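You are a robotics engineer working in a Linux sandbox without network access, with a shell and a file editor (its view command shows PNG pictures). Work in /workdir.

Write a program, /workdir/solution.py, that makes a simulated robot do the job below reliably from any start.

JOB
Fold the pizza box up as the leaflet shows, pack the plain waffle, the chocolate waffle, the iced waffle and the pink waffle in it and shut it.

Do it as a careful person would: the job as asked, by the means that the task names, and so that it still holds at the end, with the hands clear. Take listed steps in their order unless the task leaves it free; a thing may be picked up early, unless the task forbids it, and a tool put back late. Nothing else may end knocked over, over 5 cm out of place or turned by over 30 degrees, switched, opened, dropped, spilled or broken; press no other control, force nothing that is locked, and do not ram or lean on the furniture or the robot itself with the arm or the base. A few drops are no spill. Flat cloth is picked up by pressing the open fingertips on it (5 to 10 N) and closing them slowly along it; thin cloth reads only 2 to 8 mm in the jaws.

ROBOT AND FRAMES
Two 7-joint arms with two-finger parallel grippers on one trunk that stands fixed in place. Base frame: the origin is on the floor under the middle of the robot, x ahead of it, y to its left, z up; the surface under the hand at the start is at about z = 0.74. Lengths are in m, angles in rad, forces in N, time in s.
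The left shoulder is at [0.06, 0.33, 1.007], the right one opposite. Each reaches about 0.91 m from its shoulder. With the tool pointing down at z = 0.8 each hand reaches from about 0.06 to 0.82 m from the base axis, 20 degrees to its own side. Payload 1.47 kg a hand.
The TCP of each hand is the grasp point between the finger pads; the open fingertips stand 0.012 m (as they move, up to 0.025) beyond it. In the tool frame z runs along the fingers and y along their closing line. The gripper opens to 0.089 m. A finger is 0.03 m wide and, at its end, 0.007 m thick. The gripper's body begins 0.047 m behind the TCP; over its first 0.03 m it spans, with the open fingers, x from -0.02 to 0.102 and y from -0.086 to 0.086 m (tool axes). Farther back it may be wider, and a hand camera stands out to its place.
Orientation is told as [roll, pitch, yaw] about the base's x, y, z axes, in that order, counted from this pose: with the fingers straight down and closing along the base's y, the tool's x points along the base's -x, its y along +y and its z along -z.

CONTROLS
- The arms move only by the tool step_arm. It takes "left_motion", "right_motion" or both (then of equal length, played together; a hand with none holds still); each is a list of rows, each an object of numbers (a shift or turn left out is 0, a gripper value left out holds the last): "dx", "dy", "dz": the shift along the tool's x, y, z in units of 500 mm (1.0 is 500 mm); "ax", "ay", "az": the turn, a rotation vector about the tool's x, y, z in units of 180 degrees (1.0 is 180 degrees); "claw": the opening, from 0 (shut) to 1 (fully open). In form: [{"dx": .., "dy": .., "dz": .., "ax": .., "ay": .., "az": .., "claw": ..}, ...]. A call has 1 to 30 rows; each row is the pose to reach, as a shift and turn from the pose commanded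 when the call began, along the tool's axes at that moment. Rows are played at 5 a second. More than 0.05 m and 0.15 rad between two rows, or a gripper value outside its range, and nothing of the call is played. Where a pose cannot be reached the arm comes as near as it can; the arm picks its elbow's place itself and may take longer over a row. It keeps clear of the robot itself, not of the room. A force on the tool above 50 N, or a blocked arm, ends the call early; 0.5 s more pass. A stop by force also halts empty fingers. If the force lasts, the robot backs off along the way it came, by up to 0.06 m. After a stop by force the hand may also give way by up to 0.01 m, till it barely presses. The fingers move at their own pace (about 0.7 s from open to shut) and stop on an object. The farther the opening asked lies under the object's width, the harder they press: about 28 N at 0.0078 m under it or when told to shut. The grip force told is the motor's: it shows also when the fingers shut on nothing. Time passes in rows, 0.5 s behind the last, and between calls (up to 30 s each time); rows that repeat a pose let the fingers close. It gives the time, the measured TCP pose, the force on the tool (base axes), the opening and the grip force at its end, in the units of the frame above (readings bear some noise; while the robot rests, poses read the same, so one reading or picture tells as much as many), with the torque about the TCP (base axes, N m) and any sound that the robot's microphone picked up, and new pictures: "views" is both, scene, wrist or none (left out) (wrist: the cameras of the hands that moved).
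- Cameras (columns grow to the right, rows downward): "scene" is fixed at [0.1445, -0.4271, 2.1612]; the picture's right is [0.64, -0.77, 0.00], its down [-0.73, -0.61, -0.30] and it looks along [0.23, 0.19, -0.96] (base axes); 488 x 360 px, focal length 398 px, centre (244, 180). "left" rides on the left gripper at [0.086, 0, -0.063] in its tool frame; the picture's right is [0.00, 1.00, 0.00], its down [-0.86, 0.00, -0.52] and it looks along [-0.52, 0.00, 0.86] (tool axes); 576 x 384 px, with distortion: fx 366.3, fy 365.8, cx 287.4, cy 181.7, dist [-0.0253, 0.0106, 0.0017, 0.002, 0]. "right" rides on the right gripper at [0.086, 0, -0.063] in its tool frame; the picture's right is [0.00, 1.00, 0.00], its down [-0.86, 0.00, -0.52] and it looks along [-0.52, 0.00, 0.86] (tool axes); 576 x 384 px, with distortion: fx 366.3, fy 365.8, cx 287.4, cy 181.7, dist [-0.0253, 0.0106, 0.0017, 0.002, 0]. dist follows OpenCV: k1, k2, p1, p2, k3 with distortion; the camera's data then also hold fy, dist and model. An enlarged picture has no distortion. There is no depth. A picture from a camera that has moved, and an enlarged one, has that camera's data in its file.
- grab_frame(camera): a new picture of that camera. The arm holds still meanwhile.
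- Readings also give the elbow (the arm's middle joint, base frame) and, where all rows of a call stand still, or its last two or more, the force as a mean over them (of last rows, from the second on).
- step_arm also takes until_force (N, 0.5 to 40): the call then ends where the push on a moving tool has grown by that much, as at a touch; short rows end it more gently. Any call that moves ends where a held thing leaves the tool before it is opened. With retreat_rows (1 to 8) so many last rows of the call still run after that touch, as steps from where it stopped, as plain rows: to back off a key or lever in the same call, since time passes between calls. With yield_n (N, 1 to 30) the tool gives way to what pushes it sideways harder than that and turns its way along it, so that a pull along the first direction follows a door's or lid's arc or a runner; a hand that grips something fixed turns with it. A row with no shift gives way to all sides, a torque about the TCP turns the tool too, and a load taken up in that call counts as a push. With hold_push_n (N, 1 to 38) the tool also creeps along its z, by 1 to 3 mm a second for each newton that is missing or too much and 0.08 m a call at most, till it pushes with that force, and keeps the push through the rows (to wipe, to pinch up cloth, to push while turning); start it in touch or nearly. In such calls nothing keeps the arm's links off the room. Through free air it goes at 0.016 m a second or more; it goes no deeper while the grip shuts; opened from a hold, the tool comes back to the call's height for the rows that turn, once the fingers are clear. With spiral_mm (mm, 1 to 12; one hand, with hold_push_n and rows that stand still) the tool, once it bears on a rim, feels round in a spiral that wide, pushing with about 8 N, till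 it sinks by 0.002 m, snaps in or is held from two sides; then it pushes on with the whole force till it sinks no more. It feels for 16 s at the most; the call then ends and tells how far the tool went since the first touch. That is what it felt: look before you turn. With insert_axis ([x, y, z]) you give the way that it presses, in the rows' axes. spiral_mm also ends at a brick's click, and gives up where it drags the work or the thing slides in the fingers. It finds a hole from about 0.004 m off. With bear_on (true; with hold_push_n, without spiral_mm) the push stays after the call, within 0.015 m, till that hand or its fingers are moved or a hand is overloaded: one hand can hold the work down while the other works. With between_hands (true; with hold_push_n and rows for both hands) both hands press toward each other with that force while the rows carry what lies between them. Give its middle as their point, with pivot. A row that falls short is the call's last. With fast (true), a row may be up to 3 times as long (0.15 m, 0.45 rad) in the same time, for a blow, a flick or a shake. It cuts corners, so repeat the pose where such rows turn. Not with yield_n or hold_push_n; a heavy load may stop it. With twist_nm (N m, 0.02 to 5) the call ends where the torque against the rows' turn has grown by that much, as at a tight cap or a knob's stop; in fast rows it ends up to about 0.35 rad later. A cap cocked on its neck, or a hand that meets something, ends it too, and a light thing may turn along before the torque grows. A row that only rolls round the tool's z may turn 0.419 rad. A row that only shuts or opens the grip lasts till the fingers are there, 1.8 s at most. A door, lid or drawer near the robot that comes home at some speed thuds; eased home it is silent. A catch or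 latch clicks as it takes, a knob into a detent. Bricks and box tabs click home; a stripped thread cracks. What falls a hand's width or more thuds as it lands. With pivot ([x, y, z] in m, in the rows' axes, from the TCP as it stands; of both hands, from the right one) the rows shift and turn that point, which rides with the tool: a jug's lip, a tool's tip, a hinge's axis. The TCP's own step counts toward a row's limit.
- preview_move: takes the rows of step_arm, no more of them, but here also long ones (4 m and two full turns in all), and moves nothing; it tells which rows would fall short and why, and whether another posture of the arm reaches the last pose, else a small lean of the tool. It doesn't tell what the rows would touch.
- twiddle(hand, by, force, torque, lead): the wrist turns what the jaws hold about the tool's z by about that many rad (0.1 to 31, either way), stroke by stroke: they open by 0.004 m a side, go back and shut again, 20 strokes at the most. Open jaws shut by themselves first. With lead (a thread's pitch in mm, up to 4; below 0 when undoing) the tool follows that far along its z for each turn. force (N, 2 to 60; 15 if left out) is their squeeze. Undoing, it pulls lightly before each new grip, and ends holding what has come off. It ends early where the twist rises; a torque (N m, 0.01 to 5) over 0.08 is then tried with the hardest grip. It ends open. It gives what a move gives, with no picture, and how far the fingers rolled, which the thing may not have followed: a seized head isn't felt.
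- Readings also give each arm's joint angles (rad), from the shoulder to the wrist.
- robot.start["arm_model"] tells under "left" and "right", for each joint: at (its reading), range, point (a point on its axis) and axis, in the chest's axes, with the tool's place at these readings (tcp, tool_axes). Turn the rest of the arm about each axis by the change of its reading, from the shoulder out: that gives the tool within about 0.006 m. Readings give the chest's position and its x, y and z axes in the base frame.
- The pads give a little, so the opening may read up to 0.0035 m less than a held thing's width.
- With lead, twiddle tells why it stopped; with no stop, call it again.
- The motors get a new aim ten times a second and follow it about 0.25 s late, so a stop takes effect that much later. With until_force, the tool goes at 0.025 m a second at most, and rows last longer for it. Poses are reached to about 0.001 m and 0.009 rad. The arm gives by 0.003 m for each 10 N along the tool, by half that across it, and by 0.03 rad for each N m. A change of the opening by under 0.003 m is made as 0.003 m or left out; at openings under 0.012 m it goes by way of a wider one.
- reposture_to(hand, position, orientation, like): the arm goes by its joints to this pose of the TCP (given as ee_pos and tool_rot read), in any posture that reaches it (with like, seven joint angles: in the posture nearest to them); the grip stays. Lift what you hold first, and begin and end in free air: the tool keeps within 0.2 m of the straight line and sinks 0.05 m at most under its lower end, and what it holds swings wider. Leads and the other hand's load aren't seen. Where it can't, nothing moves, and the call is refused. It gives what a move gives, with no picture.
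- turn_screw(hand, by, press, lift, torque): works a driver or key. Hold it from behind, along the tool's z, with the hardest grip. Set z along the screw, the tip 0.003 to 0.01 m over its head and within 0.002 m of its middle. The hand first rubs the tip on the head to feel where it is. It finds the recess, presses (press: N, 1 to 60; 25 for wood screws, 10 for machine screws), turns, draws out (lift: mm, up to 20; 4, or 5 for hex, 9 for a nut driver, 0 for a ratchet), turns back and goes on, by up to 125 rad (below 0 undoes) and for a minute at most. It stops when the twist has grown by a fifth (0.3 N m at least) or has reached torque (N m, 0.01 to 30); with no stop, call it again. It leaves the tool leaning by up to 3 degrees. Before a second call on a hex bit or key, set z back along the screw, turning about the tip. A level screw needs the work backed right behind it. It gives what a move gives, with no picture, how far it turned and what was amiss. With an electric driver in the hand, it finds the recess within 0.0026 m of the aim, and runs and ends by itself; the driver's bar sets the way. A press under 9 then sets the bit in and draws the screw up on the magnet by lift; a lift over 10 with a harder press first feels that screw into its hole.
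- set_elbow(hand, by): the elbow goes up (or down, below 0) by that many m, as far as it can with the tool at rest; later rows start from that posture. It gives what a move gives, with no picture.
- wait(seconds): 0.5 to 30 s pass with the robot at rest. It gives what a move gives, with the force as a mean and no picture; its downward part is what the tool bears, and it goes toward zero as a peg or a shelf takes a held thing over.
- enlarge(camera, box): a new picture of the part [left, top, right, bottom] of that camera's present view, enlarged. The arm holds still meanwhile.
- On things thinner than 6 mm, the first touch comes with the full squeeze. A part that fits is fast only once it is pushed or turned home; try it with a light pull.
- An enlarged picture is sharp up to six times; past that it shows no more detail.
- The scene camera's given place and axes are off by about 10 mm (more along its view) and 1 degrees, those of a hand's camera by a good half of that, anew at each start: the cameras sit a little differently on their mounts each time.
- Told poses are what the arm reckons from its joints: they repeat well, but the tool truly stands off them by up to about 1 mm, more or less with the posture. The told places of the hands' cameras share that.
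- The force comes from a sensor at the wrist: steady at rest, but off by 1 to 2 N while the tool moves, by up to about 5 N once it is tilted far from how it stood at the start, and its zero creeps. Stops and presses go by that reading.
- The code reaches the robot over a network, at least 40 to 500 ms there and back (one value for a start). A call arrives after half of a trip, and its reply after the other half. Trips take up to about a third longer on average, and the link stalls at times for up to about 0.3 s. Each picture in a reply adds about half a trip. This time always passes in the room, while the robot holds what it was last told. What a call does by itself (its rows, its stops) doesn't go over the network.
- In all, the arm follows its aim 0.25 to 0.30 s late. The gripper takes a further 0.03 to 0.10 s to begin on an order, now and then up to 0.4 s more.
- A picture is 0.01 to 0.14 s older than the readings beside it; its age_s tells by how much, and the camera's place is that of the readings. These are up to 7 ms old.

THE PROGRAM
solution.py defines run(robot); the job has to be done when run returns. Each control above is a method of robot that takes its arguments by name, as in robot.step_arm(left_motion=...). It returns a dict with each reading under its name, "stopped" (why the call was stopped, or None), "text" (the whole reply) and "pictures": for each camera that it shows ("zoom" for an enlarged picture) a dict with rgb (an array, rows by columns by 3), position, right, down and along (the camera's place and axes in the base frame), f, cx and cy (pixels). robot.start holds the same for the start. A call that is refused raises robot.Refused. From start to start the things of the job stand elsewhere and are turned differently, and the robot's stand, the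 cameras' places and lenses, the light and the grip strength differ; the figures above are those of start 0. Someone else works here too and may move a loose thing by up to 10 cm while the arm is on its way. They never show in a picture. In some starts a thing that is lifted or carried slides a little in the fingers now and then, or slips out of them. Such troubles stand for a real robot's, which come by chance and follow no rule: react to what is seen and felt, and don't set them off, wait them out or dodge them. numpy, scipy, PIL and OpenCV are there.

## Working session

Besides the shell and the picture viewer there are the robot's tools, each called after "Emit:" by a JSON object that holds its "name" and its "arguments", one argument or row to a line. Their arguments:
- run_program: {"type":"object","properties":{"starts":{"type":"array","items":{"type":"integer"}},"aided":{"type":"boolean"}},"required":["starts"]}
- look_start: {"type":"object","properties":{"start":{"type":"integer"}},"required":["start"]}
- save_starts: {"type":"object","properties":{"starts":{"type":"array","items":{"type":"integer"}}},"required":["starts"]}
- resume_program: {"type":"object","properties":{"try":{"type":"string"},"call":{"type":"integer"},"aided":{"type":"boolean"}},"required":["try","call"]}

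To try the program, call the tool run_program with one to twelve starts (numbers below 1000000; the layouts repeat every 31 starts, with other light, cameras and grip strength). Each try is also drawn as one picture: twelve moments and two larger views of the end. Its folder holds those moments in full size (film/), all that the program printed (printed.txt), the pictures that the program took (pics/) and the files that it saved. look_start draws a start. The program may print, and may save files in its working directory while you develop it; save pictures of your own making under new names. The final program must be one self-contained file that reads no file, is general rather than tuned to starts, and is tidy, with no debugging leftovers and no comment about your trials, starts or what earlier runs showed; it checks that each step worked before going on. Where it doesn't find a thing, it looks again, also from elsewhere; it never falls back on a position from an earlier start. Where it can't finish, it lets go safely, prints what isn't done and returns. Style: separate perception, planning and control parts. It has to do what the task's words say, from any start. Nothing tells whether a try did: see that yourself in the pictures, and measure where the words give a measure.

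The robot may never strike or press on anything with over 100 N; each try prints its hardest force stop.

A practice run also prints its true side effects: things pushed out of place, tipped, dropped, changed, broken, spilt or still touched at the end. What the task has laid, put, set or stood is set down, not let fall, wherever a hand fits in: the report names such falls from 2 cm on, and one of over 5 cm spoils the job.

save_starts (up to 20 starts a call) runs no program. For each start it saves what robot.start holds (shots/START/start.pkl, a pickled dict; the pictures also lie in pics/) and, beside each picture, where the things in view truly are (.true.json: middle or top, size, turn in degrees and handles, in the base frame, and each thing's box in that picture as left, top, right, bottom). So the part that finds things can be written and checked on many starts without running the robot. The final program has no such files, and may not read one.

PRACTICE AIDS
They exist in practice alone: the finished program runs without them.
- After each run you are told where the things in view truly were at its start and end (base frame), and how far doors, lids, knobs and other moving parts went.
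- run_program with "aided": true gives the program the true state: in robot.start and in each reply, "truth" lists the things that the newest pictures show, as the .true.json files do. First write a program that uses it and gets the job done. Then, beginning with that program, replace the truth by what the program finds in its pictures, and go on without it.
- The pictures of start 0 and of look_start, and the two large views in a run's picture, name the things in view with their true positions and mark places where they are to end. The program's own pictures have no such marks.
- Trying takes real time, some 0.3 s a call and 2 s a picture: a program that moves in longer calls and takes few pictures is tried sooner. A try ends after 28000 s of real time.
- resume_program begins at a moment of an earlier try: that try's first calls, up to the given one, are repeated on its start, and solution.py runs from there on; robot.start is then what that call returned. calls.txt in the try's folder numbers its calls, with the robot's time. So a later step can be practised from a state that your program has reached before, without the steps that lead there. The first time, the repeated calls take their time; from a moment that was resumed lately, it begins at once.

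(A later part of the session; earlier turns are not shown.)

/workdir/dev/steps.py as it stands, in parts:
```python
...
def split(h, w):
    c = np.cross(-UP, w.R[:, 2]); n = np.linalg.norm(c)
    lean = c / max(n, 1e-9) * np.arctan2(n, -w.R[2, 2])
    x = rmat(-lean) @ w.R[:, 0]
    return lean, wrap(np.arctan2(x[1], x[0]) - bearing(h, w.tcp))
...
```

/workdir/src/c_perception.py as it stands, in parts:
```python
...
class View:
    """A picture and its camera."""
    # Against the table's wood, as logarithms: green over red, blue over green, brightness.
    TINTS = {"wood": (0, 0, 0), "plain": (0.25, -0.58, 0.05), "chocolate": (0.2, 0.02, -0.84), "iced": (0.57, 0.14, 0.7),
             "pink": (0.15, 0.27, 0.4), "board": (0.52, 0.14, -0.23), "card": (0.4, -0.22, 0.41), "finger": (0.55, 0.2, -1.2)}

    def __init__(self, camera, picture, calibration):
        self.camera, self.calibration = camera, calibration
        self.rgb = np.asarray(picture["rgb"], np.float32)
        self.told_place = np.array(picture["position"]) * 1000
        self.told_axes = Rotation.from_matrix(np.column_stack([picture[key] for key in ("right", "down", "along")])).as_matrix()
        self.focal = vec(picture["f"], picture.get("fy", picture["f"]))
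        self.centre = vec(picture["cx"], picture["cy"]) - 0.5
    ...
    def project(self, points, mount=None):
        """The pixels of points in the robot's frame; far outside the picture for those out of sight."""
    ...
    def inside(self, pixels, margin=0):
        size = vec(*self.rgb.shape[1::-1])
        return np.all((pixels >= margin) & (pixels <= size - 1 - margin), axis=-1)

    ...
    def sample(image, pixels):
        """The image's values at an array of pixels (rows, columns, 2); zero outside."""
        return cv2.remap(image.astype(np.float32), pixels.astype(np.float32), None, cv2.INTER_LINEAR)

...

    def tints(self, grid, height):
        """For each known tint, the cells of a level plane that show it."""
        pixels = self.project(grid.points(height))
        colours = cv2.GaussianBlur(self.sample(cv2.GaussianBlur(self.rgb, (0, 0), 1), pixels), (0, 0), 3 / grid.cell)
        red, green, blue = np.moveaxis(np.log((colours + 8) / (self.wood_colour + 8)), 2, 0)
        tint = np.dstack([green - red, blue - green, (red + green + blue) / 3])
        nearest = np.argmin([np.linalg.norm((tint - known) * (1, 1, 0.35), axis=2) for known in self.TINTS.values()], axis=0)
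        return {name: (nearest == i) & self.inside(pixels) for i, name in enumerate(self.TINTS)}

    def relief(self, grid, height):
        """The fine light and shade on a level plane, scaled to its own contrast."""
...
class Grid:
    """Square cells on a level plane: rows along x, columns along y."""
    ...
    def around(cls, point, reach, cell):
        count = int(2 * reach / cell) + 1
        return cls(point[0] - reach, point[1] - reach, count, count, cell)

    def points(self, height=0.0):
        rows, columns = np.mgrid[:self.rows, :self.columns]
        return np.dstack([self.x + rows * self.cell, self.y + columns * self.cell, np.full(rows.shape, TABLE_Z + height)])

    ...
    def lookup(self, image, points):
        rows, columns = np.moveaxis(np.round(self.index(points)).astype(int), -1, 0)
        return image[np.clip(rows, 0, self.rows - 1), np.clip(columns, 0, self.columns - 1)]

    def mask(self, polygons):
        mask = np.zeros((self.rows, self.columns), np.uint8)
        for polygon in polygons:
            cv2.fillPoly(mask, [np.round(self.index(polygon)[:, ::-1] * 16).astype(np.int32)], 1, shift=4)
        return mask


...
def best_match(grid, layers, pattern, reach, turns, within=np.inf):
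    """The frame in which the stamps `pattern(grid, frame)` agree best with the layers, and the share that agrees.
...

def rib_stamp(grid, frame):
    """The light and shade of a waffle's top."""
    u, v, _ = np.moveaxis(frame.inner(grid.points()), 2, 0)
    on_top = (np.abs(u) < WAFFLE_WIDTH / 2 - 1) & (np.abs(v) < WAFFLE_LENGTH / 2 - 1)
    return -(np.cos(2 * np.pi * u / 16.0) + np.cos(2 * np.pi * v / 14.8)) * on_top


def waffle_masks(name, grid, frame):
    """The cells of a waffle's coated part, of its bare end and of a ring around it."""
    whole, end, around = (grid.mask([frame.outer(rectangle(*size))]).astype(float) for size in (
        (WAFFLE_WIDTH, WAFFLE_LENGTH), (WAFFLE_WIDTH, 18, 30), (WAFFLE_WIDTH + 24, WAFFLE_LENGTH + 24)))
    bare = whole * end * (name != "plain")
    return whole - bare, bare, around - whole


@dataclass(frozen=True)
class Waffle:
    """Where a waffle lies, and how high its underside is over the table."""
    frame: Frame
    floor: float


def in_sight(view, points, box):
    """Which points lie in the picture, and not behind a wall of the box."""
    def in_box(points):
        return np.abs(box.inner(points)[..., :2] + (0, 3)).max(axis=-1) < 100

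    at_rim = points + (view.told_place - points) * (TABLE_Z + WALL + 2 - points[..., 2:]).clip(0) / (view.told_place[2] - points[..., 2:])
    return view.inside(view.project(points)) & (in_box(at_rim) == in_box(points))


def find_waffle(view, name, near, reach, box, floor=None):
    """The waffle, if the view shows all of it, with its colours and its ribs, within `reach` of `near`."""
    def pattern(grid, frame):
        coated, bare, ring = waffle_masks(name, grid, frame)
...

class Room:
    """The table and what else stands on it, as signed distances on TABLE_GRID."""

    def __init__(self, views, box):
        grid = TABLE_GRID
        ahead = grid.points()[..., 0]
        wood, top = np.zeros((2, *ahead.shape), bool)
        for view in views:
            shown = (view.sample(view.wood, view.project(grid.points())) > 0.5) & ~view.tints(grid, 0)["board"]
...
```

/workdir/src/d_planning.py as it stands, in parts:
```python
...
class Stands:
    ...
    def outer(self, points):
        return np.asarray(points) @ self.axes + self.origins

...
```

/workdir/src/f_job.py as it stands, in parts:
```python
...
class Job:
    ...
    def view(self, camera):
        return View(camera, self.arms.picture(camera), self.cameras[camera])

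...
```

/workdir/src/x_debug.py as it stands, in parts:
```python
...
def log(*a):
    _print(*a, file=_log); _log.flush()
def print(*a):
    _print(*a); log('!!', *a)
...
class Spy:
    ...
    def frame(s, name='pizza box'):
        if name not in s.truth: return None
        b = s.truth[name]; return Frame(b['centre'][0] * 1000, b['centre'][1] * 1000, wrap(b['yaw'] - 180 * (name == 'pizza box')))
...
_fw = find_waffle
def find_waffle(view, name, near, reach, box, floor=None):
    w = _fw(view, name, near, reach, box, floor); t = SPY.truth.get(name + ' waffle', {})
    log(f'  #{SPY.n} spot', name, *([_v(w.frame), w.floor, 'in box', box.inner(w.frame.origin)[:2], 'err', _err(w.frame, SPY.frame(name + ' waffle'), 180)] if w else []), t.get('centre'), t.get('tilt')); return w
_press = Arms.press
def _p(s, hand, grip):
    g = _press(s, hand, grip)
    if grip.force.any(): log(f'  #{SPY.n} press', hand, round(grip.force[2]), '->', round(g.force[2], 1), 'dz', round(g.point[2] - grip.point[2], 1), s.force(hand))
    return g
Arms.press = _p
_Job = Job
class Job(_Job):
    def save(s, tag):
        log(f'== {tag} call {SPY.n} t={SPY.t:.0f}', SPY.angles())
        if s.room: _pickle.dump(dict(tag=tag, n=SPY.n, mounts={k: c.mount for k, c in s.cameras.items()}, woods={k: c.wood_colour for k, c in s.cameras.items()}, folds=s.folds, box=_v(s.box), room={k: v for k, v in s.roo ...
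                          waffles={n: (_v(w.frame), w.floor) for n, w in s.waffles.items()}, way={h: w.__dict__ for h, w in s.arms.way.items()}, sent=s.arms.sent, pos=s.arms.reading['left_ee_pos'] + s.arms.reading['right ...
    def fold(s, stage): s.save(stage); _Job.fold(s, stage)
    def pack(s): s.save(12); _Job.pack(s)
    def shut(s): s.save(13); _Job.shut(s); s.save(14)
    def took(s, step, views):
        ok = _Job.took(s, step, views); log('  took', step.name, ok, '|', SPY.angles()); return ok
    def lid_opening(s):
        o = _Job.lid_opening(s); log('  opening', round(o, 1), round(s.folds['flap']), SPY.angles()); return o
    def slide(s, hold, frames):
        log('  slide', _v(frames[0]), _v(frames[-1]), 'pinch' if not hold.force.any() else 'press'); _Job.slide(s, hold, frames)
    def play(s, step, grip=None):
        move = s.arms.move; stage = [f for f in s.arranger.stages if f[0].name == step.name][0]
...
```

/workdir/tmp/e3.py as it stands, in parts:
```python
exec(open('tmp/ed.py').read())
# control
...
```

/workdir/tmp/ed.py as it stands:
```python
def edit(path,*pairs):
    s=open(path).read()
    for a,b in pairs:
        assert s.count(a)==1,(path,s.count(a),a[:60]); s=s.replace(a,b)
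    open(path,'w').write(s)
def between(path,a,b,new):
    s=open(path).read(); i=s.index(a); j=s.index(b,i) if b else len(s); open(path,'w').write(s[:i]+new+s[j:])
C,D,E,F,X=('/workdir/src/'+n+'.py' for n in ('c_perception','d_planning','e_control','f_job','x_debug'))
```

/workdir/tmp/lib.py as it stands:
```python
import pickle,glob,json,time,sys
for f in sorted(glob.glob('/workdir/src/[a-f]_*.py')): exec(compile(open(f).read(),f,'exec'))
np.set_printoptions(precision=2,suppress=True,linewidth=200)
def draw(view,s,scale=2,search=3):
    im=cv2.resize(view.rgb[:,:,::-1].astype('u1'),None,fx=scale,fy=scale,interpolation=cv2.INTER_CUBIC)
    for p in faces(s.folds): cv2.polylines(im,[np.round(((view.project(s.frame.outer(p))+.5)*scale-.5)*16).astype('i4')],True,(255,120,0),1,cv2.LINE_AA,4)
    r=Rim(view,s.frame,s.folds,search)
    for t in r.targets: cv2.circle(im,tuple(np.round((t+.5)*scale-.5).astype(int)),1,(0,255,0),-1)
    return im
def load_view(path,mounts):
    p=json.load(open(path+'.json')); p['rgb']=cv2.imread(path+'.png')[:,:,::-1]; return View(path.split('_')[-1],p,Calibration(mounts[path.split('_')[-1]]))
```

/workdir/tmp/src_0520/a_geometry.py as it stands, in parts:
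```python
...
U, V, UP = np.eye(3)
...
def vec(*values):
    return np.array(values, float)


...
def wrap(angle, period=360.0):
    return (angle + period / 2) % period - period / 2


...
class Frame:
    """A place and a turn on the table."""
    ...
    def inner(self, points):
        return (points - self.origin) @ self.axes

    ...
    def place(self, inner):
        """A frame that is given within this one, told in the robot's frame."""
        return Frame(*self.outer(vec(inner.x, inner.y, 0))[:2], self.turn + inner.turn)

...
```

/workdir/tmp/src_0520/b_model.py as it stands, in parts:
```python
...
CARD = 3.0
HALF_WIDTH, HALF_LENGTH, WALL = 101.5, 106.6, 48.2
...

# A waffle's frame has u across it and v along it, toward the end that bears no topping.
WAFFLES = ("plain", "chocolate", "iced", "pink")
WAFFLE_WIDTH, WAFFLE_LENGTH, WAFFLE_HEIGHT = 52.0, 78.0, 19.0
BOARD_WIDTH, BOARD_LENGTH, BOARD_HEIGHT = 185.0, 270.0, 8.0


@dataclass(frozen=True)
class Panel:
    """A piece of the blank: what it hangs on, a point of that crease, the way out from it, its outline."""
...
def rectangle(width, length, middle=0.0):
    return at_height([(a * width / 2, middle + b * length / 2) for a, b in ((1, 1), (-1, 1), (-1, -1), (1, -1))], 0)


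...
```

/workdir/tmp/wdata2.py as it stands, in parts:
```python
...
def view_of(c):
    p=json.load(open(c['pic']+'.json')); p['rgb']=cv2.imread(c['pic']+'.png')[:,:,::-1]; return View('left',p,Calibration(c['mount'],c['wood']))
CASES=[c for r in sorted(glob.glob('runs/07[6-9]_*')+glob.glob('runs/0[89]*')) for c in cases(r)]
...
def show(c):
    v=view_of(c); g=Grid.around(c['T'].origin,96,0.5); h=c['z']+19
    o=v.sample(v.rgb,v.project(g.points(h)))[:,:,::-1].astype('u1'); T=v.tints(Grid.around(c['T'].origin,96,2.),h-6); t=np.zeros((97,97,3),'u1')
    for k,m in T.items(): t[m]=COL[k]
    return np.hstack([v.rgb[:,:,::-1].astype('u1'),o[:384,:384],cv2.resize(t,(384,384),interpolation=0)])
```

View /workdir/tmp/o.png

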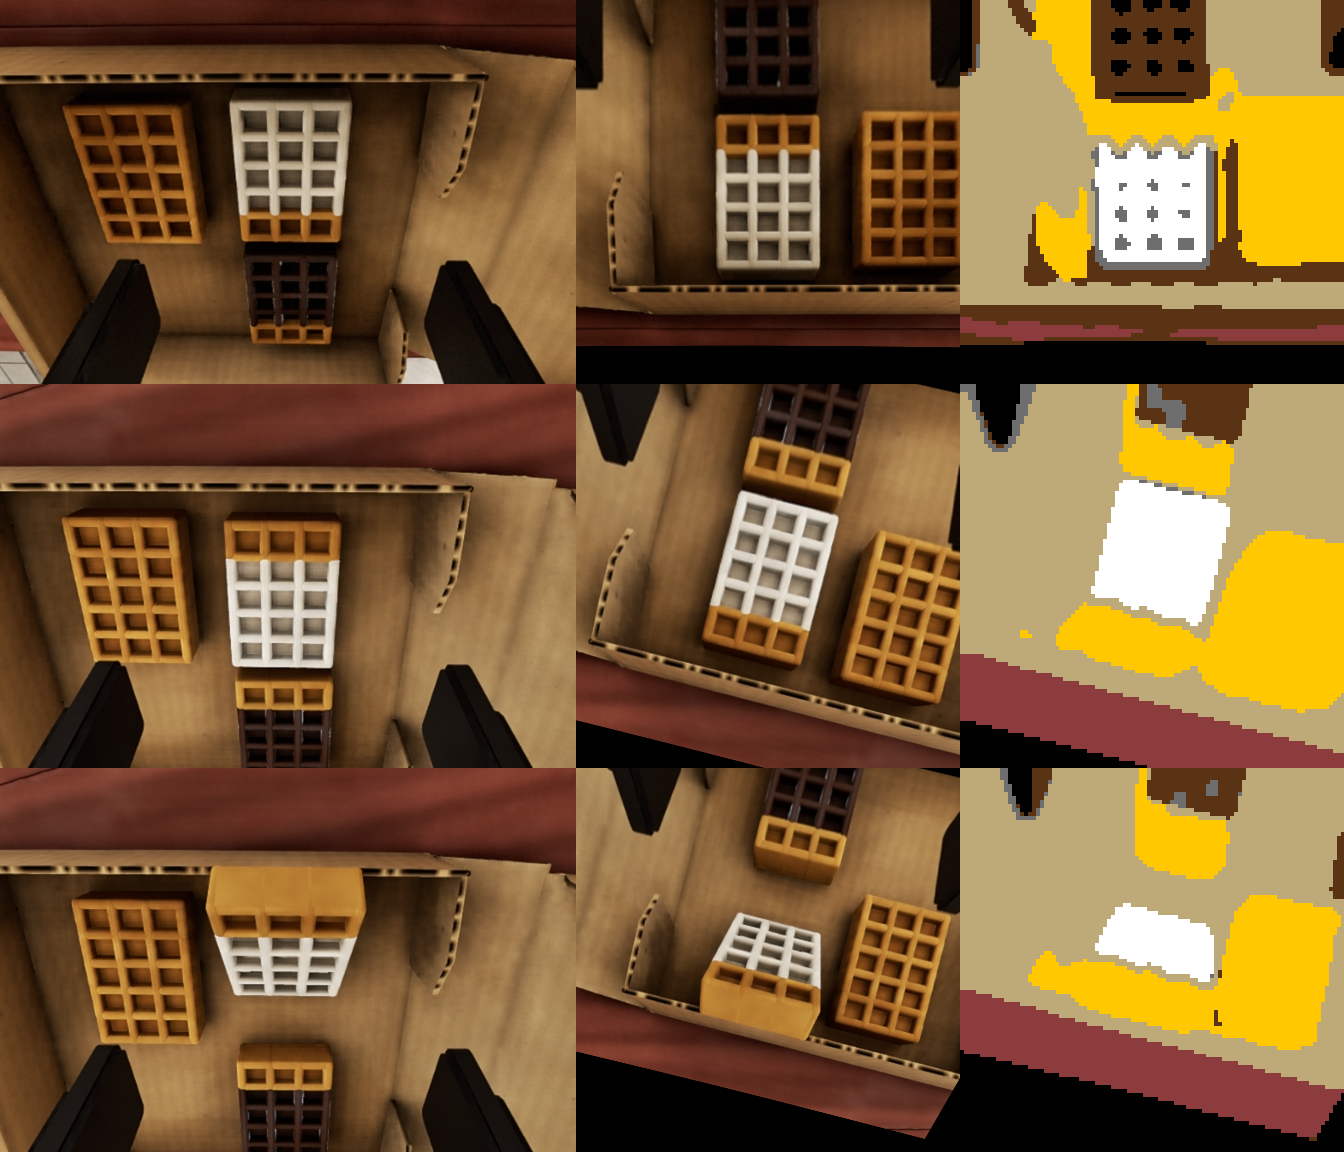

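```bash
cd /workdir && cat > tmp/w12.py <<'EOF'
exec(open('tmp/wdata2.py').read())
for r,n in (('1030',303),('1029',419)):
    c=[c for c in CASES if c['run']==r and c['n']==n][0]; view=view_of(c); name=c['name']; box=c['box']
    grid,height=Grid.around(c['T'].origin,90,2.),22
    shown=in_sight(view,grid.points(height),box); tints={k:m&shown for k,m in view.tints(grid,height-6).items()}
    coat=tints[name]; ground=(tints["wood"]|tints["card"]|tints["board"])&~coat
    layers=[coat,tints[name],tints['plain'],ground,view.relief(grid,height)*shown]
    print(box.inner(view.told_place))
    for flip in (0,180):
        for d in (0,14.5,-14.5,28,-28):
            f=Frame(c['T'].x,c['T'].y,c['T'].turn).place(Frame(0,d,flip)); coated,bare,ring=waffle_masks(name,grid,f)
            s=[(l*p).sum() for l,p in zip(layers,[coated,-bare-.6*ring,bare,-coated-bare,rib_stamp(grid,f)])]
            if sum(s)>900: print(flip,d,np.round(s),round(sum(s)),shown[(coated+bare)>0].mean().round(2))
EOF
python3 tmp/w12.py
```

```text
[129.56 -40.85 163.5 ]
0 0 [ 647.  -31.  164. -212.  716.] 1284 1.0
0 14.5 [ 572.  -65.  137. -128.  706.] 1222 1.0
180 -14.5 [ 676.   -2.    0. -196.  681.] 1159 0.9
[117.06 -39.74 178.3 ]
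0 14.5 [ 708. -167.   85. -112.  512.] 1026 1.0
0 28 [762. -80. 260. -53. 597.] 1486 1.0
180 0 [775. -73. 248. -62. 525.] 1414 1.0
180 14.5 [ 693. -182.   40. -112.  512.] 951 1.0
180 -14.5 [ 570. -143.  167. -143.  493.] 943 0.99
```

```bash
cd /workdir && cat > tmp/w13.py <<'EOF'
exec(open('tmp/wdata2.py').read())
cv2.setNumThreads(1)
from multiprocessing import Pool
def lattice(view,frame,floor):
    n=8; i,j=np.mgrid[-2*n-n//2:3*n-n//2,-4*n-n//2:5*n-n//2]+.5
    close=Grid.around(frame.origin,90,1.); rel=view.relief(close,floor+19)
    P=frame.outer(np.dstack([i/n*16,j/n*14.8,0*i])); r=close.lookup(rel,P)
    au,av=[(-r*np.cos(2*np.pi*k/n)).reshape(5,n,9,n).mean((1,3)) for k in (i,j)]
    return au,av
def one(k):
    c=CASES[k]
    if c['T'].turn is None or c['tilt']>3: return None
    v=view_of(c); fl=round(c['z']/1)
    if in_sight(v,c['T'].outer(rectangle(50,76))+UP*(fl+19),c['box']).mean()<1: return None
    close=Grid.around(c['T'].origin,62,1.)
    f,ribs=best_match(close,[v.relief(close,fl+19)],lambda g,f:[rib_stamp(g,f)],48,c['T'].turn+np.arange(-2,2.1,1),within=5)
    return c['name'],c['hover'],fl<5,ribs,*lattice(v,f,fl)
R=[r for r in Pool(2).map(one,range(len(CASES))) if r]
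for n in WAFFLES:
  for h in (0,1):
    G=[r for r in R if r[0]==n and r[1]==h]
    AU=np.array([r[4] for r in G]); AV=np.array([r[5] for r in G])
    rows=AU[:,1:4].mean(1); cols=AV[:,:,2:7].mean(2)
    print(n,h,len(G),'ribs',np.min([r[3] for r in G]).round(2),'rows min',rows.min(0)[2:7],'out max',rows.max(0)[[0,1,7,8]],'cols min',cols.min(0)[1:4],'out max',cols.max(0)[[0,4]])
EOF
python3 tmp/w13.py
```

```text
plain 0 32 ribs 1.61 rows min [0.25 0.26 0.29 0.29 0.31] out max [0.09 0.04 0.04 0.08] cols min [0.34 0.37 0.35] out max [0.03 0.03]
plain 1 22 ribs 1.63 rows min [0.25 0.24 0.25 0.29 0.33] out max [0.2  0.04 0.07 0.27] cols min [0.37 0.39 0.36] out max [0.01 0.07]
chocolate 0 32 ribs 0.87 rows min [ 0.09  0.11  0.1  -0.    0.21] out max [0.07 0.13 0.07 0.03] cols min [0.26 0.26 0.24] out max [0.04 0.07]
chocolate 1 18 ribs 1.33 rows min [ 0.21  0.19  0.19 -0.02  0.26] out max [0.02 0.05 0.06 0.07] cols min [0.35 0.33 0.35] out max [0.02 0.02]
iced 0 36 ribs 1.35 rows min [0.21 0.28 0.27 0.33 0.25] out max [0.26 0.04 0.12 0.31] cols min [0.25 0.29 0.22] out max [0.01 0.06]
iced 1 40 ribs 1.48 rows min [0.24 0.28 0.28 0.31 0.25] out max [0.32 0.13 0.08 0.5 ] cols min [0.29 0.33 0.28] out max [0.03 0.02]
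pink 0 54 ribs 1.44 rows min [0.28 0.31 0.3  0.2  0.26] out max [0.35 0.08 0.12 0.36] cols min [0.27 0.33 0.29] out max [0.02 0.02]
pink 1 30 ribs 1.61 rows min [0.29 0.3  0.29 0.31 0.27] out max [0.28 0.06 0.05 0.32] cols min [0.33 0.36 0.34] out max [0.03 0.01]
```

```bash
cd /workdir && cat > tmp/e4.py <<'EOF'
exec(open('tmp/ed.py').read())
edit('/workdir/src/b_model.py',("# A waffle's frame has u across it and v along it, toward the end that bears no topping.","# A waffle's frame has u across it and v along it. It has three by five pockets; a topping leaves one end row bare."),
 ("BOARD_WIDTH, BOARD_LENGTH","POCKET_PITCH = vec(16.0, 14.8)\nBOARD_WIDTH, BOARD_LENGTH"))
between(C,"def rib_stamp(","@dataclass(frozen=True)\nclass Waffle",'''def rib_stamp(grid, frame):
    """The light and shade of a waffle's top."""
    places = frame.inner(grid.points())[..., :2]
    on_top = np.all(np.abs(places) < vec(WAFFLE_WIDTH, WAFFLE_LENGTH) / 2 - 1, axis=2)
    return -np.cos(2 * np.pi * places / POCKET_PITCH).sum(axis=2) * on_top


def waffle_masks(grid, frame):
    """The cells of a waffle's middle rows, of the whole of it and of a ring around it."""
    middle, whole, around = (grid.mask([frame.outer(rectangle(WAFFLE_WIDTH + wider, WAFFLE_LENGTH + longer))]) > 0
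                             for wider, longer in ((-4, -36), (0, 0), (24, 24)))
    return middle, whole, around & ~whole


def lock_on_pockets(view, frame, height):
    """Lays the frame exactly on the ribs and shifts it by whole pockets; also tells how clearly its pockets show."""
    grid = Grid.around(frame.origin, 88, 1.0)
    relief = view.relief(grid, height)

    def on_ribs(frame, turns):
        close = Grid.around(frame.origin, 56, 1.0)
        return best_match(close, [grid.lookup(relief, close.points())], lambda grid, frame: [rib_stamp(grid, frame)],
                          48, frame.turn + turns, within=7)[0]

    frame = on_ribs(frame, np.arange(-6, 6.1, 2))
    phases = np.moveaxis(np.mgrid[-20:20, -36:36] + 0.5, 0, 2) / 8
    shades = grid.lookup(relief, frame.outer(phases * POCKET_PITCH @ np.eye(2, 3)))
    pockets = (-shades[..., None] * np.cos(2 * np.pi * phases)).reshape(5, 8, 9, 8, 2).mean(axis=(1, 3)).min(axis=2)
    windows = np.lib.stride_tricks.sliding_window_view(pockets, (3, 5)).mean(axis=(2, 3))
    shift = (np.array(np.unravel_index(np.argmax(windows), windows.shape)) - (1, 2)) * POCKET_PITCH
    return on_ribs(frame.place(Frame(*shift, 0)), np.arange(-2, 2.1, 1)), windows.max()


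''')
between(C,"def find_waffle(","class Room:",'''def find_waffle(view, name, near, reach, box, floor=None):
    """The waffle, if the view shows all of it, with its colour and its pockets, within `reach` of `near`."""
    def pattern(grid, frame):
        middle, whole, ring = waffle_masks(grid, frame)
        return [0.5 * whole + middle, -0.6 * ring, rib_stamp(grid, frame)]

    grid, height = Grid.around(near, reach + 60, 2.0), WAFFLE_HEIGHT + (CARD if floor is None else floor)
    shown = in_sight(view, grid.points(height), box)
    tints = {key: cells & shown for key, cells in view.tints(grid, height - 2).items()}
    coat = tints[name] | (tints["board"] | tints["finger"]) & (name == "chocolate")
    frame, _ = best_match(grid, [coat, tints[name], view.relief(grid, height) * shown], pattern, 66, range(0, 180, 5))
    if floor is None:
        ring = waffle_masks(grid, frame)[2]
        on_table = tints["wood"][ring].sum() > tints["board"][ring].sum()
        floor = CARD if np.abs(box.inner(frame.origin)).max() < HALF_WIDTH else 0.0 if on_table else BOARD_HEIGHT
    frame, clearness = lock_on_pockets(view, frame, floor + WAFFLE_HEIGHT)
    middle, whole, _ = waffle_masks(grid, frame)
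    SCORES[:] = shown[whole].mean(), coat[middle].mean(), clearness
    return Waffle(frame, floor) if shown[whole].mean() > 0.85 and coat[middle].mean() > 0.6 and clearness > 0.12 else None


SCORES = []


''')
EOF
python3 tmp/e4.py; cat > tmp/w14.py <<'EOF'
exec(open('tmp/wdata.py').read()); OLD=CASES
exec(open('tmp/wdata2.py').read())
from multiprocessing import Pool
cv2.setNumThreads(1)
ALL=[]
for c in OLD:
    if c['floor']==58: continue
    f,z=c['T'][c['name']]
    ALL.append(dict(run=c['run'],n=c['n'],name=c['name'],v=c['view'],T=f,z=z,hover=c['reach']==30,box=c['box'] if c['walls'] else Frame(-1000,0,0),tilt=0,flat=not c['walls']))
ALL+=CASES
def one(i):
    c=ALL[i]; v=View('left',*c['v']) if 'v' in c else view_of(c); f,z,box=c['T'],c['z'],c['box']; rng=np.random.default_rng(i)
    floor=min((0,3,8),key=lambda k:abs(k-z)) if c['hover'] or c.get('flat') and abs(z-3)<2 else None
    w=find_waffle(v,c['name'],f.origin+np.r_[rng.uniform(-1,1,2),0]*(12 if c['hover'] else 80),30 if c['hover'] else 150,box,floor)
    vis=in_sight(v,f.origin+UP*(z+19)+Frame(0,0,f.turn or 0).outer(rectangle(44,66))-vec(0,0,740),box).mean()
    e=None if not w else (np.hypot(w.frame.x-f.x,w.frame.y-f.y),0 if f.turn is None else abs(wrap(w.frame.turn-f.turn,180)),abs(w.floor-z))
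    return (c['run'],c['n'],c['name'],'hover' if c['hover'] else 'find',vis if c['tilt']<5 else 0,np.array(SCORES),e)
t0=time.time(); R=Pool(2).map(one,range(len(ALL)),4); print(time.time()-t0)
for kind in ('find','hover'):
    for ch in (0,1):
        G=[r for r in R if r[3]==kind and r[6] and r[6][0]<6 and (r[2]=='chocolate')==ch]; S=np.array([r[5] for r in G]); E=np.array([r[6] for r in G])
        print(kind,ch,len(G),'scores min',S.min(0),'p5',np.percentile(S,5,axis=0),'err max',E.max(0),'med',np.median(E,0))
    for r in R:
        if r[3]==kind and (r[6] and (r[6][0]>=6 or r[6][2]>4) or not r[6] and r[4]>0.8): print('  ',r[:3],r[4],r[5],r[6] and np.round(r[6]))
    N=[r[5] for r in R if r[3]==kind and not r[6] and r[4]<=0.8]
    if N: print('  absent',len(N),[n.round(2).tolist() for n in N if n[1]>.4 and n[2]>0.06])
EOF
python3 tmp/w14.py
```

```text
75.97313404083252
find 0 267 scores min [0.91 0.71 0.15] p5 [1.   0.79 0.26] err max [4.2 1.  6.5] med [1.19 0.   0.5 ]
find 1 75 scores min [1.   0.79 0.13] p5 [1.   0.84 0.18] err max [4.68 3.   0.5 ] med [1.09 0.   0.5 ]
   ('126', 34, 'chocolate') 1.0 [1.   0.93 0.12] None
   ('126', 79, 'chocolate') 1.0 [1.   0.76 0.2 ] [29.  2.  0.]
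   ('126', 94, 'chocolate') 1.0 [1.   1.   0.05] None
   ('229', 96, 'iced') 0.5 [0.99 0.72 0.26] [30.  0.  0.]
   ('264', 65, 'chocolate') 1.0 [1.   0.39 0.25] None
   ('264', 99, 'chocolate') 1.0 [1.   0.5  0.27] None
   ('296', 94, 'iced') 0.5 [0.96 0.73 0.18] [30.  1.  0.]
   ('330', 34, 'chocolate') 1.0 [1.   0.91 0.1 ] None
   ('330', 64, 'chocolate') 1.0 [1.   0.59 0.17] None
   ('362', 113, 'chocolate') 1.0 [1.   1.   0.06] None
   ('395', 36, 'chocolate') 1.0 [1.   0.63 0.  ] None
   ('395', 81, 'chocolate') 1.0 [ 0.73  0.86 -0.01] None
   ('495', 34, 'chocolate') 1.0 [1.   1.   0.12] None
   ('495', 101, 'chocolate') 1.0 [1.   1.   0.05] None
   ('t9', 385, 'plain') 0.5 [0.93 0.96 0.17] [18.  0.  0.]
   ('t9', 389, 'chocolate') 1.0 [1.   1.   0.02] None
   ('t9', 404, 'chocolate') 1.0 [1.   1.   0.04] None
   ('t9', 420, 'plain') 0.5 [0.96 1.   0.2 ] [17.  0.  0.]
   ('t9', 424, 'chocolate') 1.0 [1.   1.   0.03] None
   ('t9', 424, 'iced') 1.0 [1.   0.73 0.23] [29.  0.  0.]
   ('t9', 439, 'pink') 1.0 [1.   0.47 0.21] None
   ('t9', 439, 'chocolate') 1.0 [1.   1.   0.03] None
   ('t9', 439, 'iced') 0.75 [0.98 0.73 0.19] [30.  0.  0.]
   ('1029', 377, 'chocolate') 1.0 [1.   1.   0.16] [15. 90.  0.]
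   ('1030', 389, 'pink') 0 [1.   0.88 0.29] [4. 1. 6.]
   ('1038', 315, 'chocolate') 1.0 [1.   1.   0.05] None
  absent 43 [[1.0, 0.56, 0.24], [1.0, 0.41, 0.2], [0.84, 0.75, 0.23], [0.97, 0.98, 0.08], [0.98, 0.98, 0.1], [0.75, 0.5, 0.11]]
hover 0 129 scores min [1.   0.61 0.25] p5 [1.   0.81 0.28] err max [4.76 2.   1.5 ] med [1.44 0.   0.5 ]
hover 1 30 scores min [1.   0.84 0.16] p5 [1.   0.86 0.18] err max [3.66 2.   0.5 ] med [1.59 0.   0.5 ]
   ('1029', 419, 'iced') 1.0 [1.   0.8  0.26] [28.  1.  0.]
   ('1044', 318, 'iced') 1.0 [1.   0.65 0.24] [27.  0.  0.]
   ('1044', 358, 'pink') 1.0 [1.   0.48 0.31] None
   ('1044', 368, 'pink') 1.0 [1.   0.5  0.32] None
   ('1044', 378, 'pink') 1.0 [1.   0.44 0.32] None
   ('1044', 388, 'pink') 1.0 [1.   0.5  0.33] None
   ('1044', 398, 'pink') 1.0 [1.   0.31 0.31] None
   ('1044', 408, 'pink') 1.0 [1.   0.52 0.33] None
   ('1044', 418, 'pink') 1.0 [1.   0.47 0.29] None
   ('1044', 428, 'pink') 1.0 [1.   0.46 0.3 ] None
   ('1044', 438, 'pink') 1.0 [1.   0.59 0.34] None
   ('1044', 448, 'pink') 1.0 [1.   0.44 0.33] None
   ('1044', 458, 'pink') 1.0 [1.   0.57 0.32] None
   ('1044', 468, 'pink') 1.0 [1.   0.56 0.33] None
   ('1044', 478, 'pink') 1.0 [1.   0.44 0.31] None
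   ('1044', 488, 'pink') 1.0 [1.   0.43 0.33] None
  absent 2 []/workdir/src/c_perception.py:323: RuntimeWarning: Mean of empty slice.
  SCORES[:] = shown[whole].mean(), coat[middle].mean(), clearness
numpy/_core/_methods.py:144: RuntimeWarning: invalid value encountered in scalar divide
  ret = ret.dtype.type(ret / rcount)
/workdir/src/c_perception.py:324: RuntimeWarning: Mean of empty slice.
  return Waffle(frame, floor) if shown[whole].mean() > 0.85 and coat[middle].mean() > 0.6 and clearness > 0.12 else None
/workdir/src/c_perception.py:323: RuntimeWarning: Mean of empty slice.
  SCORES[:] = shown[whole].mean(), coat[middle].mean(), clearness
numpy/_core/_methods.py:144: RuntimeWarning: invalid value encountered in scalar divide
  ret = ret.dtype.type(ret / rcount)
/workdir/src/c_perception.py:324: RuntimeWarning: Mean of empty slice.
  return Waffle(frame, floor) if shown[whole].mean() > 0.85 and coat[middle].mean() > 0.6 and clearness > 0.12 else None
```

```bash
cd /workdir && cat > tmp/w15.py <<'EOF'
exec(open('tmp/w14.py').read().split('def one')[0])
import collections
D=collections.defaultdict(list)
for c in ALL:
    if c['T'].turn is None or c['tilt']>3: continue
    v=View('left',*c['v']) if 'v' in c else view_of(c); g=Grid.around(c['T'].origin,40,1.); h=c['z']+19
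    m=waffle_masks(g,c['T'])[0]
    if in_sight(v,g.points(h),c['box'])[m].mean()<1: continue
    col=v.sample(v.rgb,v.project(g.points(h)))[m].mean(0); r,gr,b=np.log((col+8)/(v.wood_colour+8))
    D[c['name'],bool(c['z']<5)].append((gr-r,b-gr,(r+gr+b)/3))
    if c['run']=='1044' and c['n'] in (358,): print(col,v.wood_colour,c['wood'],D[c['name'],True][-1])
for k in sorted(D): a=np.array(D[k]); print(k,len(a),np.median(a,0),a.min(0),a.max(0))
for r,n in (('1029',419),('1044',318)):
    c=[c for c in CASES if c['run']==r and c['n']==n][0]; view=view_of(c); grid=Grid.around(c['T'].origin,88,1.); relief=view.relief(grid,22)
    phases=np.moveaxis(np.mgrid[-20:20,-36:36]+.5,0,2)/8; shades=grid.lookup(relief,c['T'].outer(phases*POCKET_PITCH@np.eye(2,3)))
    print((-shades[...,None]*np.cos(2*np.pi*phases)).reshape(5,8,9,8,2).mean(axis=(1,3)).min(axis=2)[1:4])
EOF
python3 tmp/w15.py
```

```text
('chocolate', False) 65 [ 0.22 -0.1  -0.73] [ 0.13 -0.18 -1.04] [ 0.31  0.02 -0.56]
('chocolate', True) 46 [ 0.18 -0.13 -0.9 ] [ 0.1  -0.23 -1.06] [ 0.3  -0.05 -0.73]
('iced', False) 67 [0.57 0.12 0.67] [0.44 0.04 0.42] [0.64 0.16 0.87]
('iced', True) 56 [0.57 0.1  0.63] [0.48 0.03 0.46] [0.64 0.15 0.98]
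('pink', False) 75 [0.17 0.23 0.4 ] [0.04 0.17 0.21] [0.25 0.3  0.55]
('pink', True) 47 [0.07 0.21 0.3 ] [0.03 0.16 0.15] [0.17 0.31 0.47]
('plain', False) 67 [ 0.27 -0.56  0.09] [ 0.12 -0.63 -0.24] [ 0.34 -0.52  0.22]
('plain', True) 60 [ 0.18 -0.61 -0.04] [ 0.11 -0.7  -0.21] [ 0.33 -0.54  0.26]
[[-0.48  0.04  0.13  0.18  0.23  0.21  0.22  0.03  0.17]
 [-0.49 -0.01  0.15  0.25  0.23  0.25  0.2   0.    0.2 ]
 [-0.39  0.03  0.22  0.26  0.29  0.34  0.26  0.03  0.26]]
[[ 0.21 -0.03  0.23  0.3   0.27  0.27  0.18 -0.02 -0.18]
 [ 0.2   0.03  0.19  0.22  0.19  0.2   0.14  0.06 -0.18]
 [ 0.17 -0.04  0.21  0.23  0.23  0.19  0.13  0.07 -0.19]]
```

```bash
cd /workdir && cat > tmp/w16.py <<'EOF'
exec(open('tmp/w14.py').read().split('def one')[0])
def one(k):
    c=ALL[k]
    if c['T'].turn is None or c['tilt']>3: return None
    v=View('left',*c['v']) if 'v' in c else view_of(c); fl=round(c['z'])
    if in_sight(v,c['T'].outer(rectangle(50,76))+UP*(fl+19),c['box']).mean()<1: return None
    close=Grid.around(c['T'].origin,62,1.)
    f,ribs=best_match(close,[v.relief(close,fl+19)],lambda g,f:[rib_stamp(g,f)],48,c['T'].turn+np.arange(-2,2.1,1),within=5)
    phases=np.moveaxis(np.mgrid[-20:20,-36:36]+.5,0,2)/8
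    P=f.outer(phases*POCKET_PITCH@np.eye(2,3)+UP*(fl+19)); L=np.log(v.sample(cv2.GaussianBlur(v.rgb.mean(2),(0,0),.8),v.project(P))+8)
    A=(-L[...,None]*np.cos(2*np.pi*phases)).reshape(5,8,9,8,2).mean(axis=(1,3))
    return c['name'],c['hover'],fl<5,ribs,A[...,0],A[...,1]
R=[r for r in Pool(2).map(one,range(len(ALL))) if r]
np.set_printoptions(precision=3)
for n in WAFFLES:
  for h in (0,1):
    G=[r for r in R if r[0]==n and r[1]==h]
    AU=np.array([r[4] for r in G]); AV=np.array([r[5] for r in G])
    rows=np.median(AU[:,1:4],axis=1); cols=np.median(AV[:,:,2:7],axis=2)
    print(n,h,len(G),'rows in: min/p5/med',np.percentile(rows[:,2:7],[0,5,50]),'gap max/p95',np.percentile(rows[:,[1,7]],[100,95]),'cols',np.percentile(cols[:,1:4],[0,5,50]),'out',np.percentile(cols[:,[0,4]],[100,95]))
EOF
python3 tmp/w16.py
```

```text
plain 0 91 rows in: min/p5/med [0.052 0.085 0.116] gap max/p95 [0.035 0.014] cols [0.072 0.092 0.134] out [0.027 0.012]
plain 1 34 rows in: min/p5/med [0.074 0.091 0.146] gap max/p95 [0.037 0.024] cols [0.126 0.136 0.172] out [0.012 0.005]
chocolate 0 81 rows in: min/p5/med [0.003 0.02  0.09 ] gap max/p95 [0.055 0.027] cols [0.031 0.058 0.116] out [0.024 0.013]
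chocolate 1 30 rows in: min/p5/med [0.016 0.055 0.13 ] gap max/p95 [0.035 0.028] cols [0.131 0.148 0.191] out [0.01  0.006]
iced 0 71 rows in: min/p5/med [0.032 0.045 0.081] gap max/p95 [0.04  0.025] cols [0.038 0.05  0.069] out [0.023 0.007]
iced 1 52 rows in: min/p5/med [0.046 0.064 0.125] gap max/p95 [0.044 0.032] cols [0.072 0.085 0.123] out [0.006 0.003]
pink 0 79 rows in: min/p5/med [0.053 0.072 0.096] gap max/p95 [0.055 0.015] cols [0.062 0.075 0.094] out [0.018 0.006]
pink 1 43 rows in: min/p5/med [0.067 0.088 0.137] gap max/p95 [0.041 0.03 ] cols [0.106 0.113 0.144] out [0.006 0.004]
```

```bash
cd /workdir && cat > tmp/e5.py <<'EOF'
exec(open('tmp/ed.py').read())
edit('/workdir/src/b_model.py',("# A waffle's frame has u across it and v along it. It has three by five pockets; a topping leaves one end row bare.","# A waffle has three by five pockets; a topping leaves one end row bare. Its frame has u across it and v along it."))
edit(C,('"plain": (0.25, -0.58, 0.05), "chocolate": (0.2, 0.02, -0.84), "iced": (0.57, 0.14, 0.7)','"plain": (0.24, -0.58, 0.03), "chocolate": (0.2, -0.03, -0.84), "iced": (0.57, 0.12, 0.67)'),
 ('"pink": (0.15, 0.27, 0.4)','"pink": (0.12, 0.23, 0.35)'),
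('''        red, green, blue = np.moveaxis(np.log((colours + 8) / (self.wood_colour + 8)), 2, 0)
        tint = np.dstack([green - red, blue - green, (red + green + blue) / 3])
        nearest = np.argmin([np.linalg.norm((tint - known) * (1, 1, 0.35), axis=2) for known in self.TINTS.values()], axis=0)
        return {name: (nearest == i) & self.inside(pixels) for i, name in enumerate(self.TINTS)}
''','''        nearest = self.nearest_tint(colours, self.TINTS)
        return {name: (nearest == i) & self.inside(pixels) for i, name in enumerate(self.TINTS)}
'''),
('''    def tints(self, grid, height):''','''    def nearest_tint(self, colours, names):
        """For each colour, the number of the name whose tint is most like it."""
        red, green, blue = np.moveaxis(np.log((colours + 8) / (self.wood_colour + 8)), -1, 0)
        tint = np.stack([green - red, blue - green, (red + green + blue) / 3], axis=-1)
        return np.argmin([np.linalg.norm((tint - self.TINTS[name]) * (1, 1, 0.35), axis=-1) for name in names], axis=0)

    def tints(self, grid, height):'''))
between(C,"def waffle_masks(","@dataclass(frozen=True)\nclass Waffle",'''def waffle_masks(name, grid, frame):
    """The cells of a waffle's coated part, of its bare end and of a ring around it."""
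    whole, end, around = (grid.mask([frame.outer(rectangle(*size))]).astype(float) for size in (
        (WAFFLE_WIDTH, WAFFLE_LENGTH), (WAFFLE_WIDTH, 18, 30), (WAFFLE_WIDTH + 24, WAFFLE_LENGTH + 24)))
    bare = whole * end * (name != "plain")
    return whole - bare, bare, around - whole


''')
between(C,"def find_waffle(","SCORES = []",'''def on_ribs(view, frame, height, turns):
    """The frame nearby that lies best on the ribs."""
    grid = Grid.around(frame.origin, 62, 1.0)
    return best_match(grid, [view.relief(grid, height)], lambda grid, frame: [rib_stamp(grid, frame)], 48, frame.turn + turns, within=7)[0]


def on_pockets(view, frame, height, box):
    """Shifts the frame by whole pockets to where it has one at every place.

    Also gives how clearly those show, the share of them that is in sight, and the colour of the middle rows.
    """
    def means(values):
        return values.reshape(5, 8, 9, 8, -1).mean(axis=(1, 3))

    phases = np.moveaxis(np.mgrid[-20:20, -36:36] + 0.5, 0, 2) / 8
    points = frame.outer(phases * POCKET_PITCH @ np.eye(2, 3) + UP * height)
    colours = view.sample(cv2.GaussianBlur(view.rgb, (0, 0), 0.8), view.project(points))
    depth = means(-np.log(colours.mean(axis=2, keepdims=True) + 8) * np.cos(2 * np.pi * phases)).min(axis=2)
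    shown = means(in_sight(view, points, box))[..., 0]
    clearness = np.where(shown > 0.7, np.clip(depth / 0.06, 0, 1), 0.6)
    windows = [np.s_[u:u + 3, v:v + 5] for u in range(3) for v in range(5)]
    best = max(windows, key=lambda window: clearness[window].mean())
    shift = vec(best[0].start - 1, best[1].start - 2) * POCKET_PITCH
    return frame.place(Frame(*shift, 0)), clearness[best].mean(), shown[best].mean(), means(colours)[best][:, 1:4].mean(axis=(0, 1))


def find_waffle(view, name, near, reach, box, floor=None):
    """The waffle, if the view shows all of it, with its colour and its pockets, within `reach` of `near`."""
    def pattern(grid, frame):
        coated, bare, ring = waffle_masks(name, grid, frame)
        return [coated, -bare - 0.6 * ring, bare, -coated - bare, rib_stamp(grid, frame)]

    grid, height = Grid.around(near, reach + 60, 2.0), WAFFLE_HEIGHT + (CARD if floor is None else floor)
    shown = in_sight(view, grid.points(height), box)
    tints = {key: cells & shown for key, cells in view.tints(grid, height - 3).items()}
    coat = tints[name] | (tints["board"] | tints["finger"]) & (name == "chocolate")
    ground = (tints["wood"] | tints["card"] | tints["board"]) & ~coat
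    frame, _ = best_match(grid, [coat, tints[name], tints["plain"], ground, view.relief(grid, height) * shown], pattern, 66,
                          range(0, 180 if name == "plain" else 360, 5))
    if floor is None:
        ring = waffle_masks(name, grid, frame)[2] > 0
        on_table = tints["wood"][ring].sum() > tints["board"][ring].sum()
        floor = CARD if np.abs(box.inner(frame.origin)).max() < HALF_WIDTH else 0.0 if on_table else BOARD_HEIGHT
    height = floor + WAFFLE_HEIGHT
    frame, clearness, share, colour = on_pockets(view, on_ribs(view, frame, height, np.arange(-6, 6.1, 2)), height, box)
    SCORES[:] = share, WAFFLES[view.nearest_tint(colour, WAFFLES)] == name, clearness
    if clearness < 0.6 or share < 0.85 or WAFFLES[view.nearest_tint(colour, WAFFLES)] != name:
        return None
    return Waffle(on_ribs(view, frame, height, np.arange(-2, 2.1, 1)), floor)


''')
EOF
python3 tmp/e5.py; sed -i 's/n\[1\]>.4 and n\[2\]>0.06/n[1]>.4 and n[2]>0.35 and n[0]>.7/' tmp/w14.py; python3 tmp/w14.py
```

```text
182.1912682056427
find 0 259 scores min [0.95 1.   0.6 ] p5 [1.   1.   0.83] err max [3.87 1.   6.5 ] med [1.15 0.   0.5 ]
find 1 90 scores min [1.   1.   0.66] p5 [1.   1.   0.82] err max [4.35 3.   0.5 ] med [1.27 0.   0.5 ]
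   ('126', 34, 'chocolate') 1.0 [1.   1.   0.48] None
   ('229', 96, 'iced') 0.5 [1.   1.   0.89] [29.  0.  0.]
   ('264', 80, 'plain') 0.5 [1.   1.   0.86] [43.  1.  0.]
   ('296', 34, 'iced') 1.0 [1.   1.   0.52] None
   ('296', 79, 'iced') 1.0 [1.   1.   0.86] [30.  1.  0.]
   ('296', 94, 'iced') 0.5 [0.98 1.   0.8 ] [30.  1.  0.]
   ('296', 98, 'iced') 1.0 [1.   1.   0.84] [30.  1.  0.]
   ('330', 79, 'iced') 1.0 [1.   1.   0.87] [29.  1.  0.]
   ('362', 80, 'iced') 1.0 [1.   1.   0.86] [30.  0.  0.]
   ('362', 96, 'iced') 1.0 [1.   1.   0.82] [30.  0.  0.]
   ('362', 117, 'iced') 1.0 [1.   1.   0.84] [29.  0.  0.]
   ('t9', 404, 'iced') 1.0 [1.   0.   0.84] None
   ('t9', 424, 'iced') 1.0 [1.   1.   0.86] [29.  0.  0.]
   ('t9', 439, 'pink') 1.0 [1.   1.   0.78] [ 6.  0. 10.]
   ('1030', 389, 'pink') 0 [1. 1. 1.] [4. 1. 6.]
   ('1038', 315, 'chocolate') 1.0 [1.   1.   0.39] None
   ('1038', 330, 'chocolate') 1.0 [1.   1.   0.58] None
  absent 45 [[0.72, 1.0, 0.6], [0.76, 1.0, 0.74], [0.73, 1.0, 0.65]]
hover 0 145 scores min [1.   1.   0.85] p5 [1.   1.   0.93] err max [4.76 2.   1.5 ] med [1.32 0.   0.5 ]
hover 1 30 scores min [1.   1.   0.88] p5 [1.   1.   0.91] err max [3.76 2.   0.5 ] med [1.63 0.   0.5 ]
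  absent 2 []
```

```bash
cd /workdir && python3 - <<'EOF'
exec(open('tmp/ed.py').read())
edit(C,("key=lambda window: clearness[window].mean())","key=lambda window: clearness[window].mean() + clearness[window].mean(axis=0).min())"),("clearness < 0.6","clearness < 0.38"))
EOF
sed -i 's/n\[2\]>0.35 and n\[0\]>.7/n[2]>0.15 and n[0]>.8/' tmp/w14.py; (python3 tmp/w14.py > tmp/o1.txt 2>&1 &); awk '/^== 3/,0' runs/076_start1026/log.txt | grep -v " fit " | cut -c1-200 | head -12; echo; awk '/^== 11/,0' runs/076_start1045/log.txt | grep -v " fit " | cut -c1-150 | head -16;  grep -h -B7 -A1 "50 N" runs/076_start1045/log.txt runs/076_start1050/log.txt | grep -v "^!!" | cut -c1-150; grep -h -B5 "note.*blocked" runs/076_start1049/log.txt | cut -c1-150
```

```text
== 3 call 98 t=203 fB=-40 nB=-39
  slide [ 563.2 -282.    15.8] [ 505. -240.   35.] pinch
   #100 jump
   #109 jump
   #111 note: left hand out of reach, approached as far as the arm can: row 18 (row 18: the arm would meet the other arm; short by 0.015 m and 0.017 rad)
   #112 note: left hand out of reach, approached as far as the arm can: row 2 (row 2: the arm would meet the other arm; short by 0.014 m and 0.017 rad)
!! trying again: a move fell short: out of reach
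   #118 note: left hand out of reach, approached as far as the arm can: row 18 (row 18: the arm would meet the other arm; short by 0.029 m and 0.035 rad)
   #119 note: left hand out of reach, approached as far as the arm can: row 2 (row 2: the arm would meet the other arm; short by 0.028 m and 0.035 rad)
!! trying again: a move fell short: out of reach
  slide [ 503.5 -239.6   35. ] [ 505. -200.   35.] pinch
   #135 note: left hand out of reach, approached as far as the arm can: row 18 (row 18: the arm would meet the other arm; short by 0.018 m and 0.035 rad)

== 11 call 261 t=613 BW=4 LID=-2 fW=99 nW=97 FL=48
  #266 press left 18 -> 15.0 dz 0.2 [-0.5  0.7 16.1]
  play lid form 0 margin [25.3]
    #272 [-0. -0. -1.] [ 3. -1. -8.] [-2. -0. 21.] [-1.3 -1.3  0.1] BW=90 LID=6 FL=37
  took lid False | BW=28
  #283 press left 18 -> 14.2 dz 0.4 [-0.5  0.8 16.1]
  play lid form 0 margin [25.3]
    #289 [-0. -0. -1.] [ 3. -1. -8.] [-2. -0. 20.] [ 0.3 -1.7 -0.1] BW=90 LID=7 FL=37
  took lid False | BW=28
  slide [470.  -40.9  14.4] [501. -60.  14.] pinch
  #310 press left 18 -> 14.7 dz 0.3 [-0.9  1.4 16.1]
  play lid form 0 margin [63.9]
    #316 [ 0. -0. -1.] [ 3. -1. -8.] [-2.  0. 20.] [-2.9 -1.9 -0.1] BW=90 LID=6 FL=37
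  took lid False | BW=28
  #327 press left 18 -> 14.2 dz 0.1 [-1.1  0.9 16.4]
  play lid form 0 margin [64.7]
    #122 [ 0. 18.  2.] [ 0. 18.  1.] [ -0. -12.  31.] [-0.7  0.8  0.5] nF=85 fB=-40 nB=-40
    #123 [-0. 14. 13.] [-1.  9. 12.] [-1. -9. 31.] [-1.  -0.1  0.5] nF=85 fB=-40 nB=-40 WT=13 IW=53
    #125 [-0.  2. -2.] [-0.  1. -1.] [-0. -1. 31.] [-1.  -0.1  0.5] nF=85 fB=-40 nB=-40 FW=28 WT=11 IW=40
    #126 [0. 3. 2.] [1. 1. 2.] [-0. -1. 31.] [-1.  -0.1  0.5] fB=-40 nB=-40 WT=12 IW=42
    #127 [ 0.  9. 20.] [ 1.  5. 16.] [ 1. -5. 30.] [-1.  -0.1  0.5] fB=-40 nB=-40 WT=22 IW=49
    #128 [ 0.  0. 13.] [-0. -1. 10.] [-1. -0. 31.] [-1.  -0.1  0.5] fB=-40 nB=-40 WT=78 IW=44
    #129 [-0. -6.  1.] [-2. -2.  3.] [-0.  3. 30.] [-1.  -0.1  0.5] fB=-40 nB=-40 WT=96 IW=62
   #130 note: stopped in row 13 (right hand): the force on the tool passed its limit at 50 N (the readings are from after the stop); the commanded pos
  #136 fit right [470.  -36.9  13.6] agr 0.58 err [ 1.  -0.2 -0.4]
--
  #34 press right 20 -> 14.6 dz -1.0 [-3.4 -0.4 17.6]
   #38 note: stopped in row 6 (right hand): the held thing left the tool; the commanded pose is now the measured one
  #42 fit right [ 492.6 -235.5    8.5] agr 0.92 err [-0.5 -0.4 -0.5]
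  #44 fit right [ 492.7 -236.     8.5] agr 0.84 err [-0.5 -1.  -0.5]
  #47 press left 28 -> 24.6 dz -0.5 [-1.3  2.3 27.6]
  #48 fit right [ 492.6 -236.1    8.5] agr 0.74 err [-0.5 -1.  -0.5]
  play near side form 0 margin [3.4]
   #51 note: stopped in row 6 (right hand): the force on the tool passed its limit at 50 N (the readings are from after the stop); the commanded pose 
  #57 fit right [ 492.6 -236.4    8.5] agr 0.93 err [-0.5 -0.4 -0.5]
  #244 fit right [ 520.6 -119.    -6.9] agr 0.80 err [ 0.7 -1.   0.1]
  #246 fit right [ 520.8 -120.3   -6.9] agr 0.64 err [ 1.1 -2.2  0.1]
  #249 press left 27 -> 25.4 dz -0.3 [ 0.4 -0.7 26.6]
  #250 fit right [ 520.7 -120.4   -6.9] agr 0.65 err [ 0.9 -1.3  0.1]
  play near wing form 0 margin [3.3]
   #253 note: stopped in row 13 (left hand): the arm was blocked; the commanded pose is now the measured one
```

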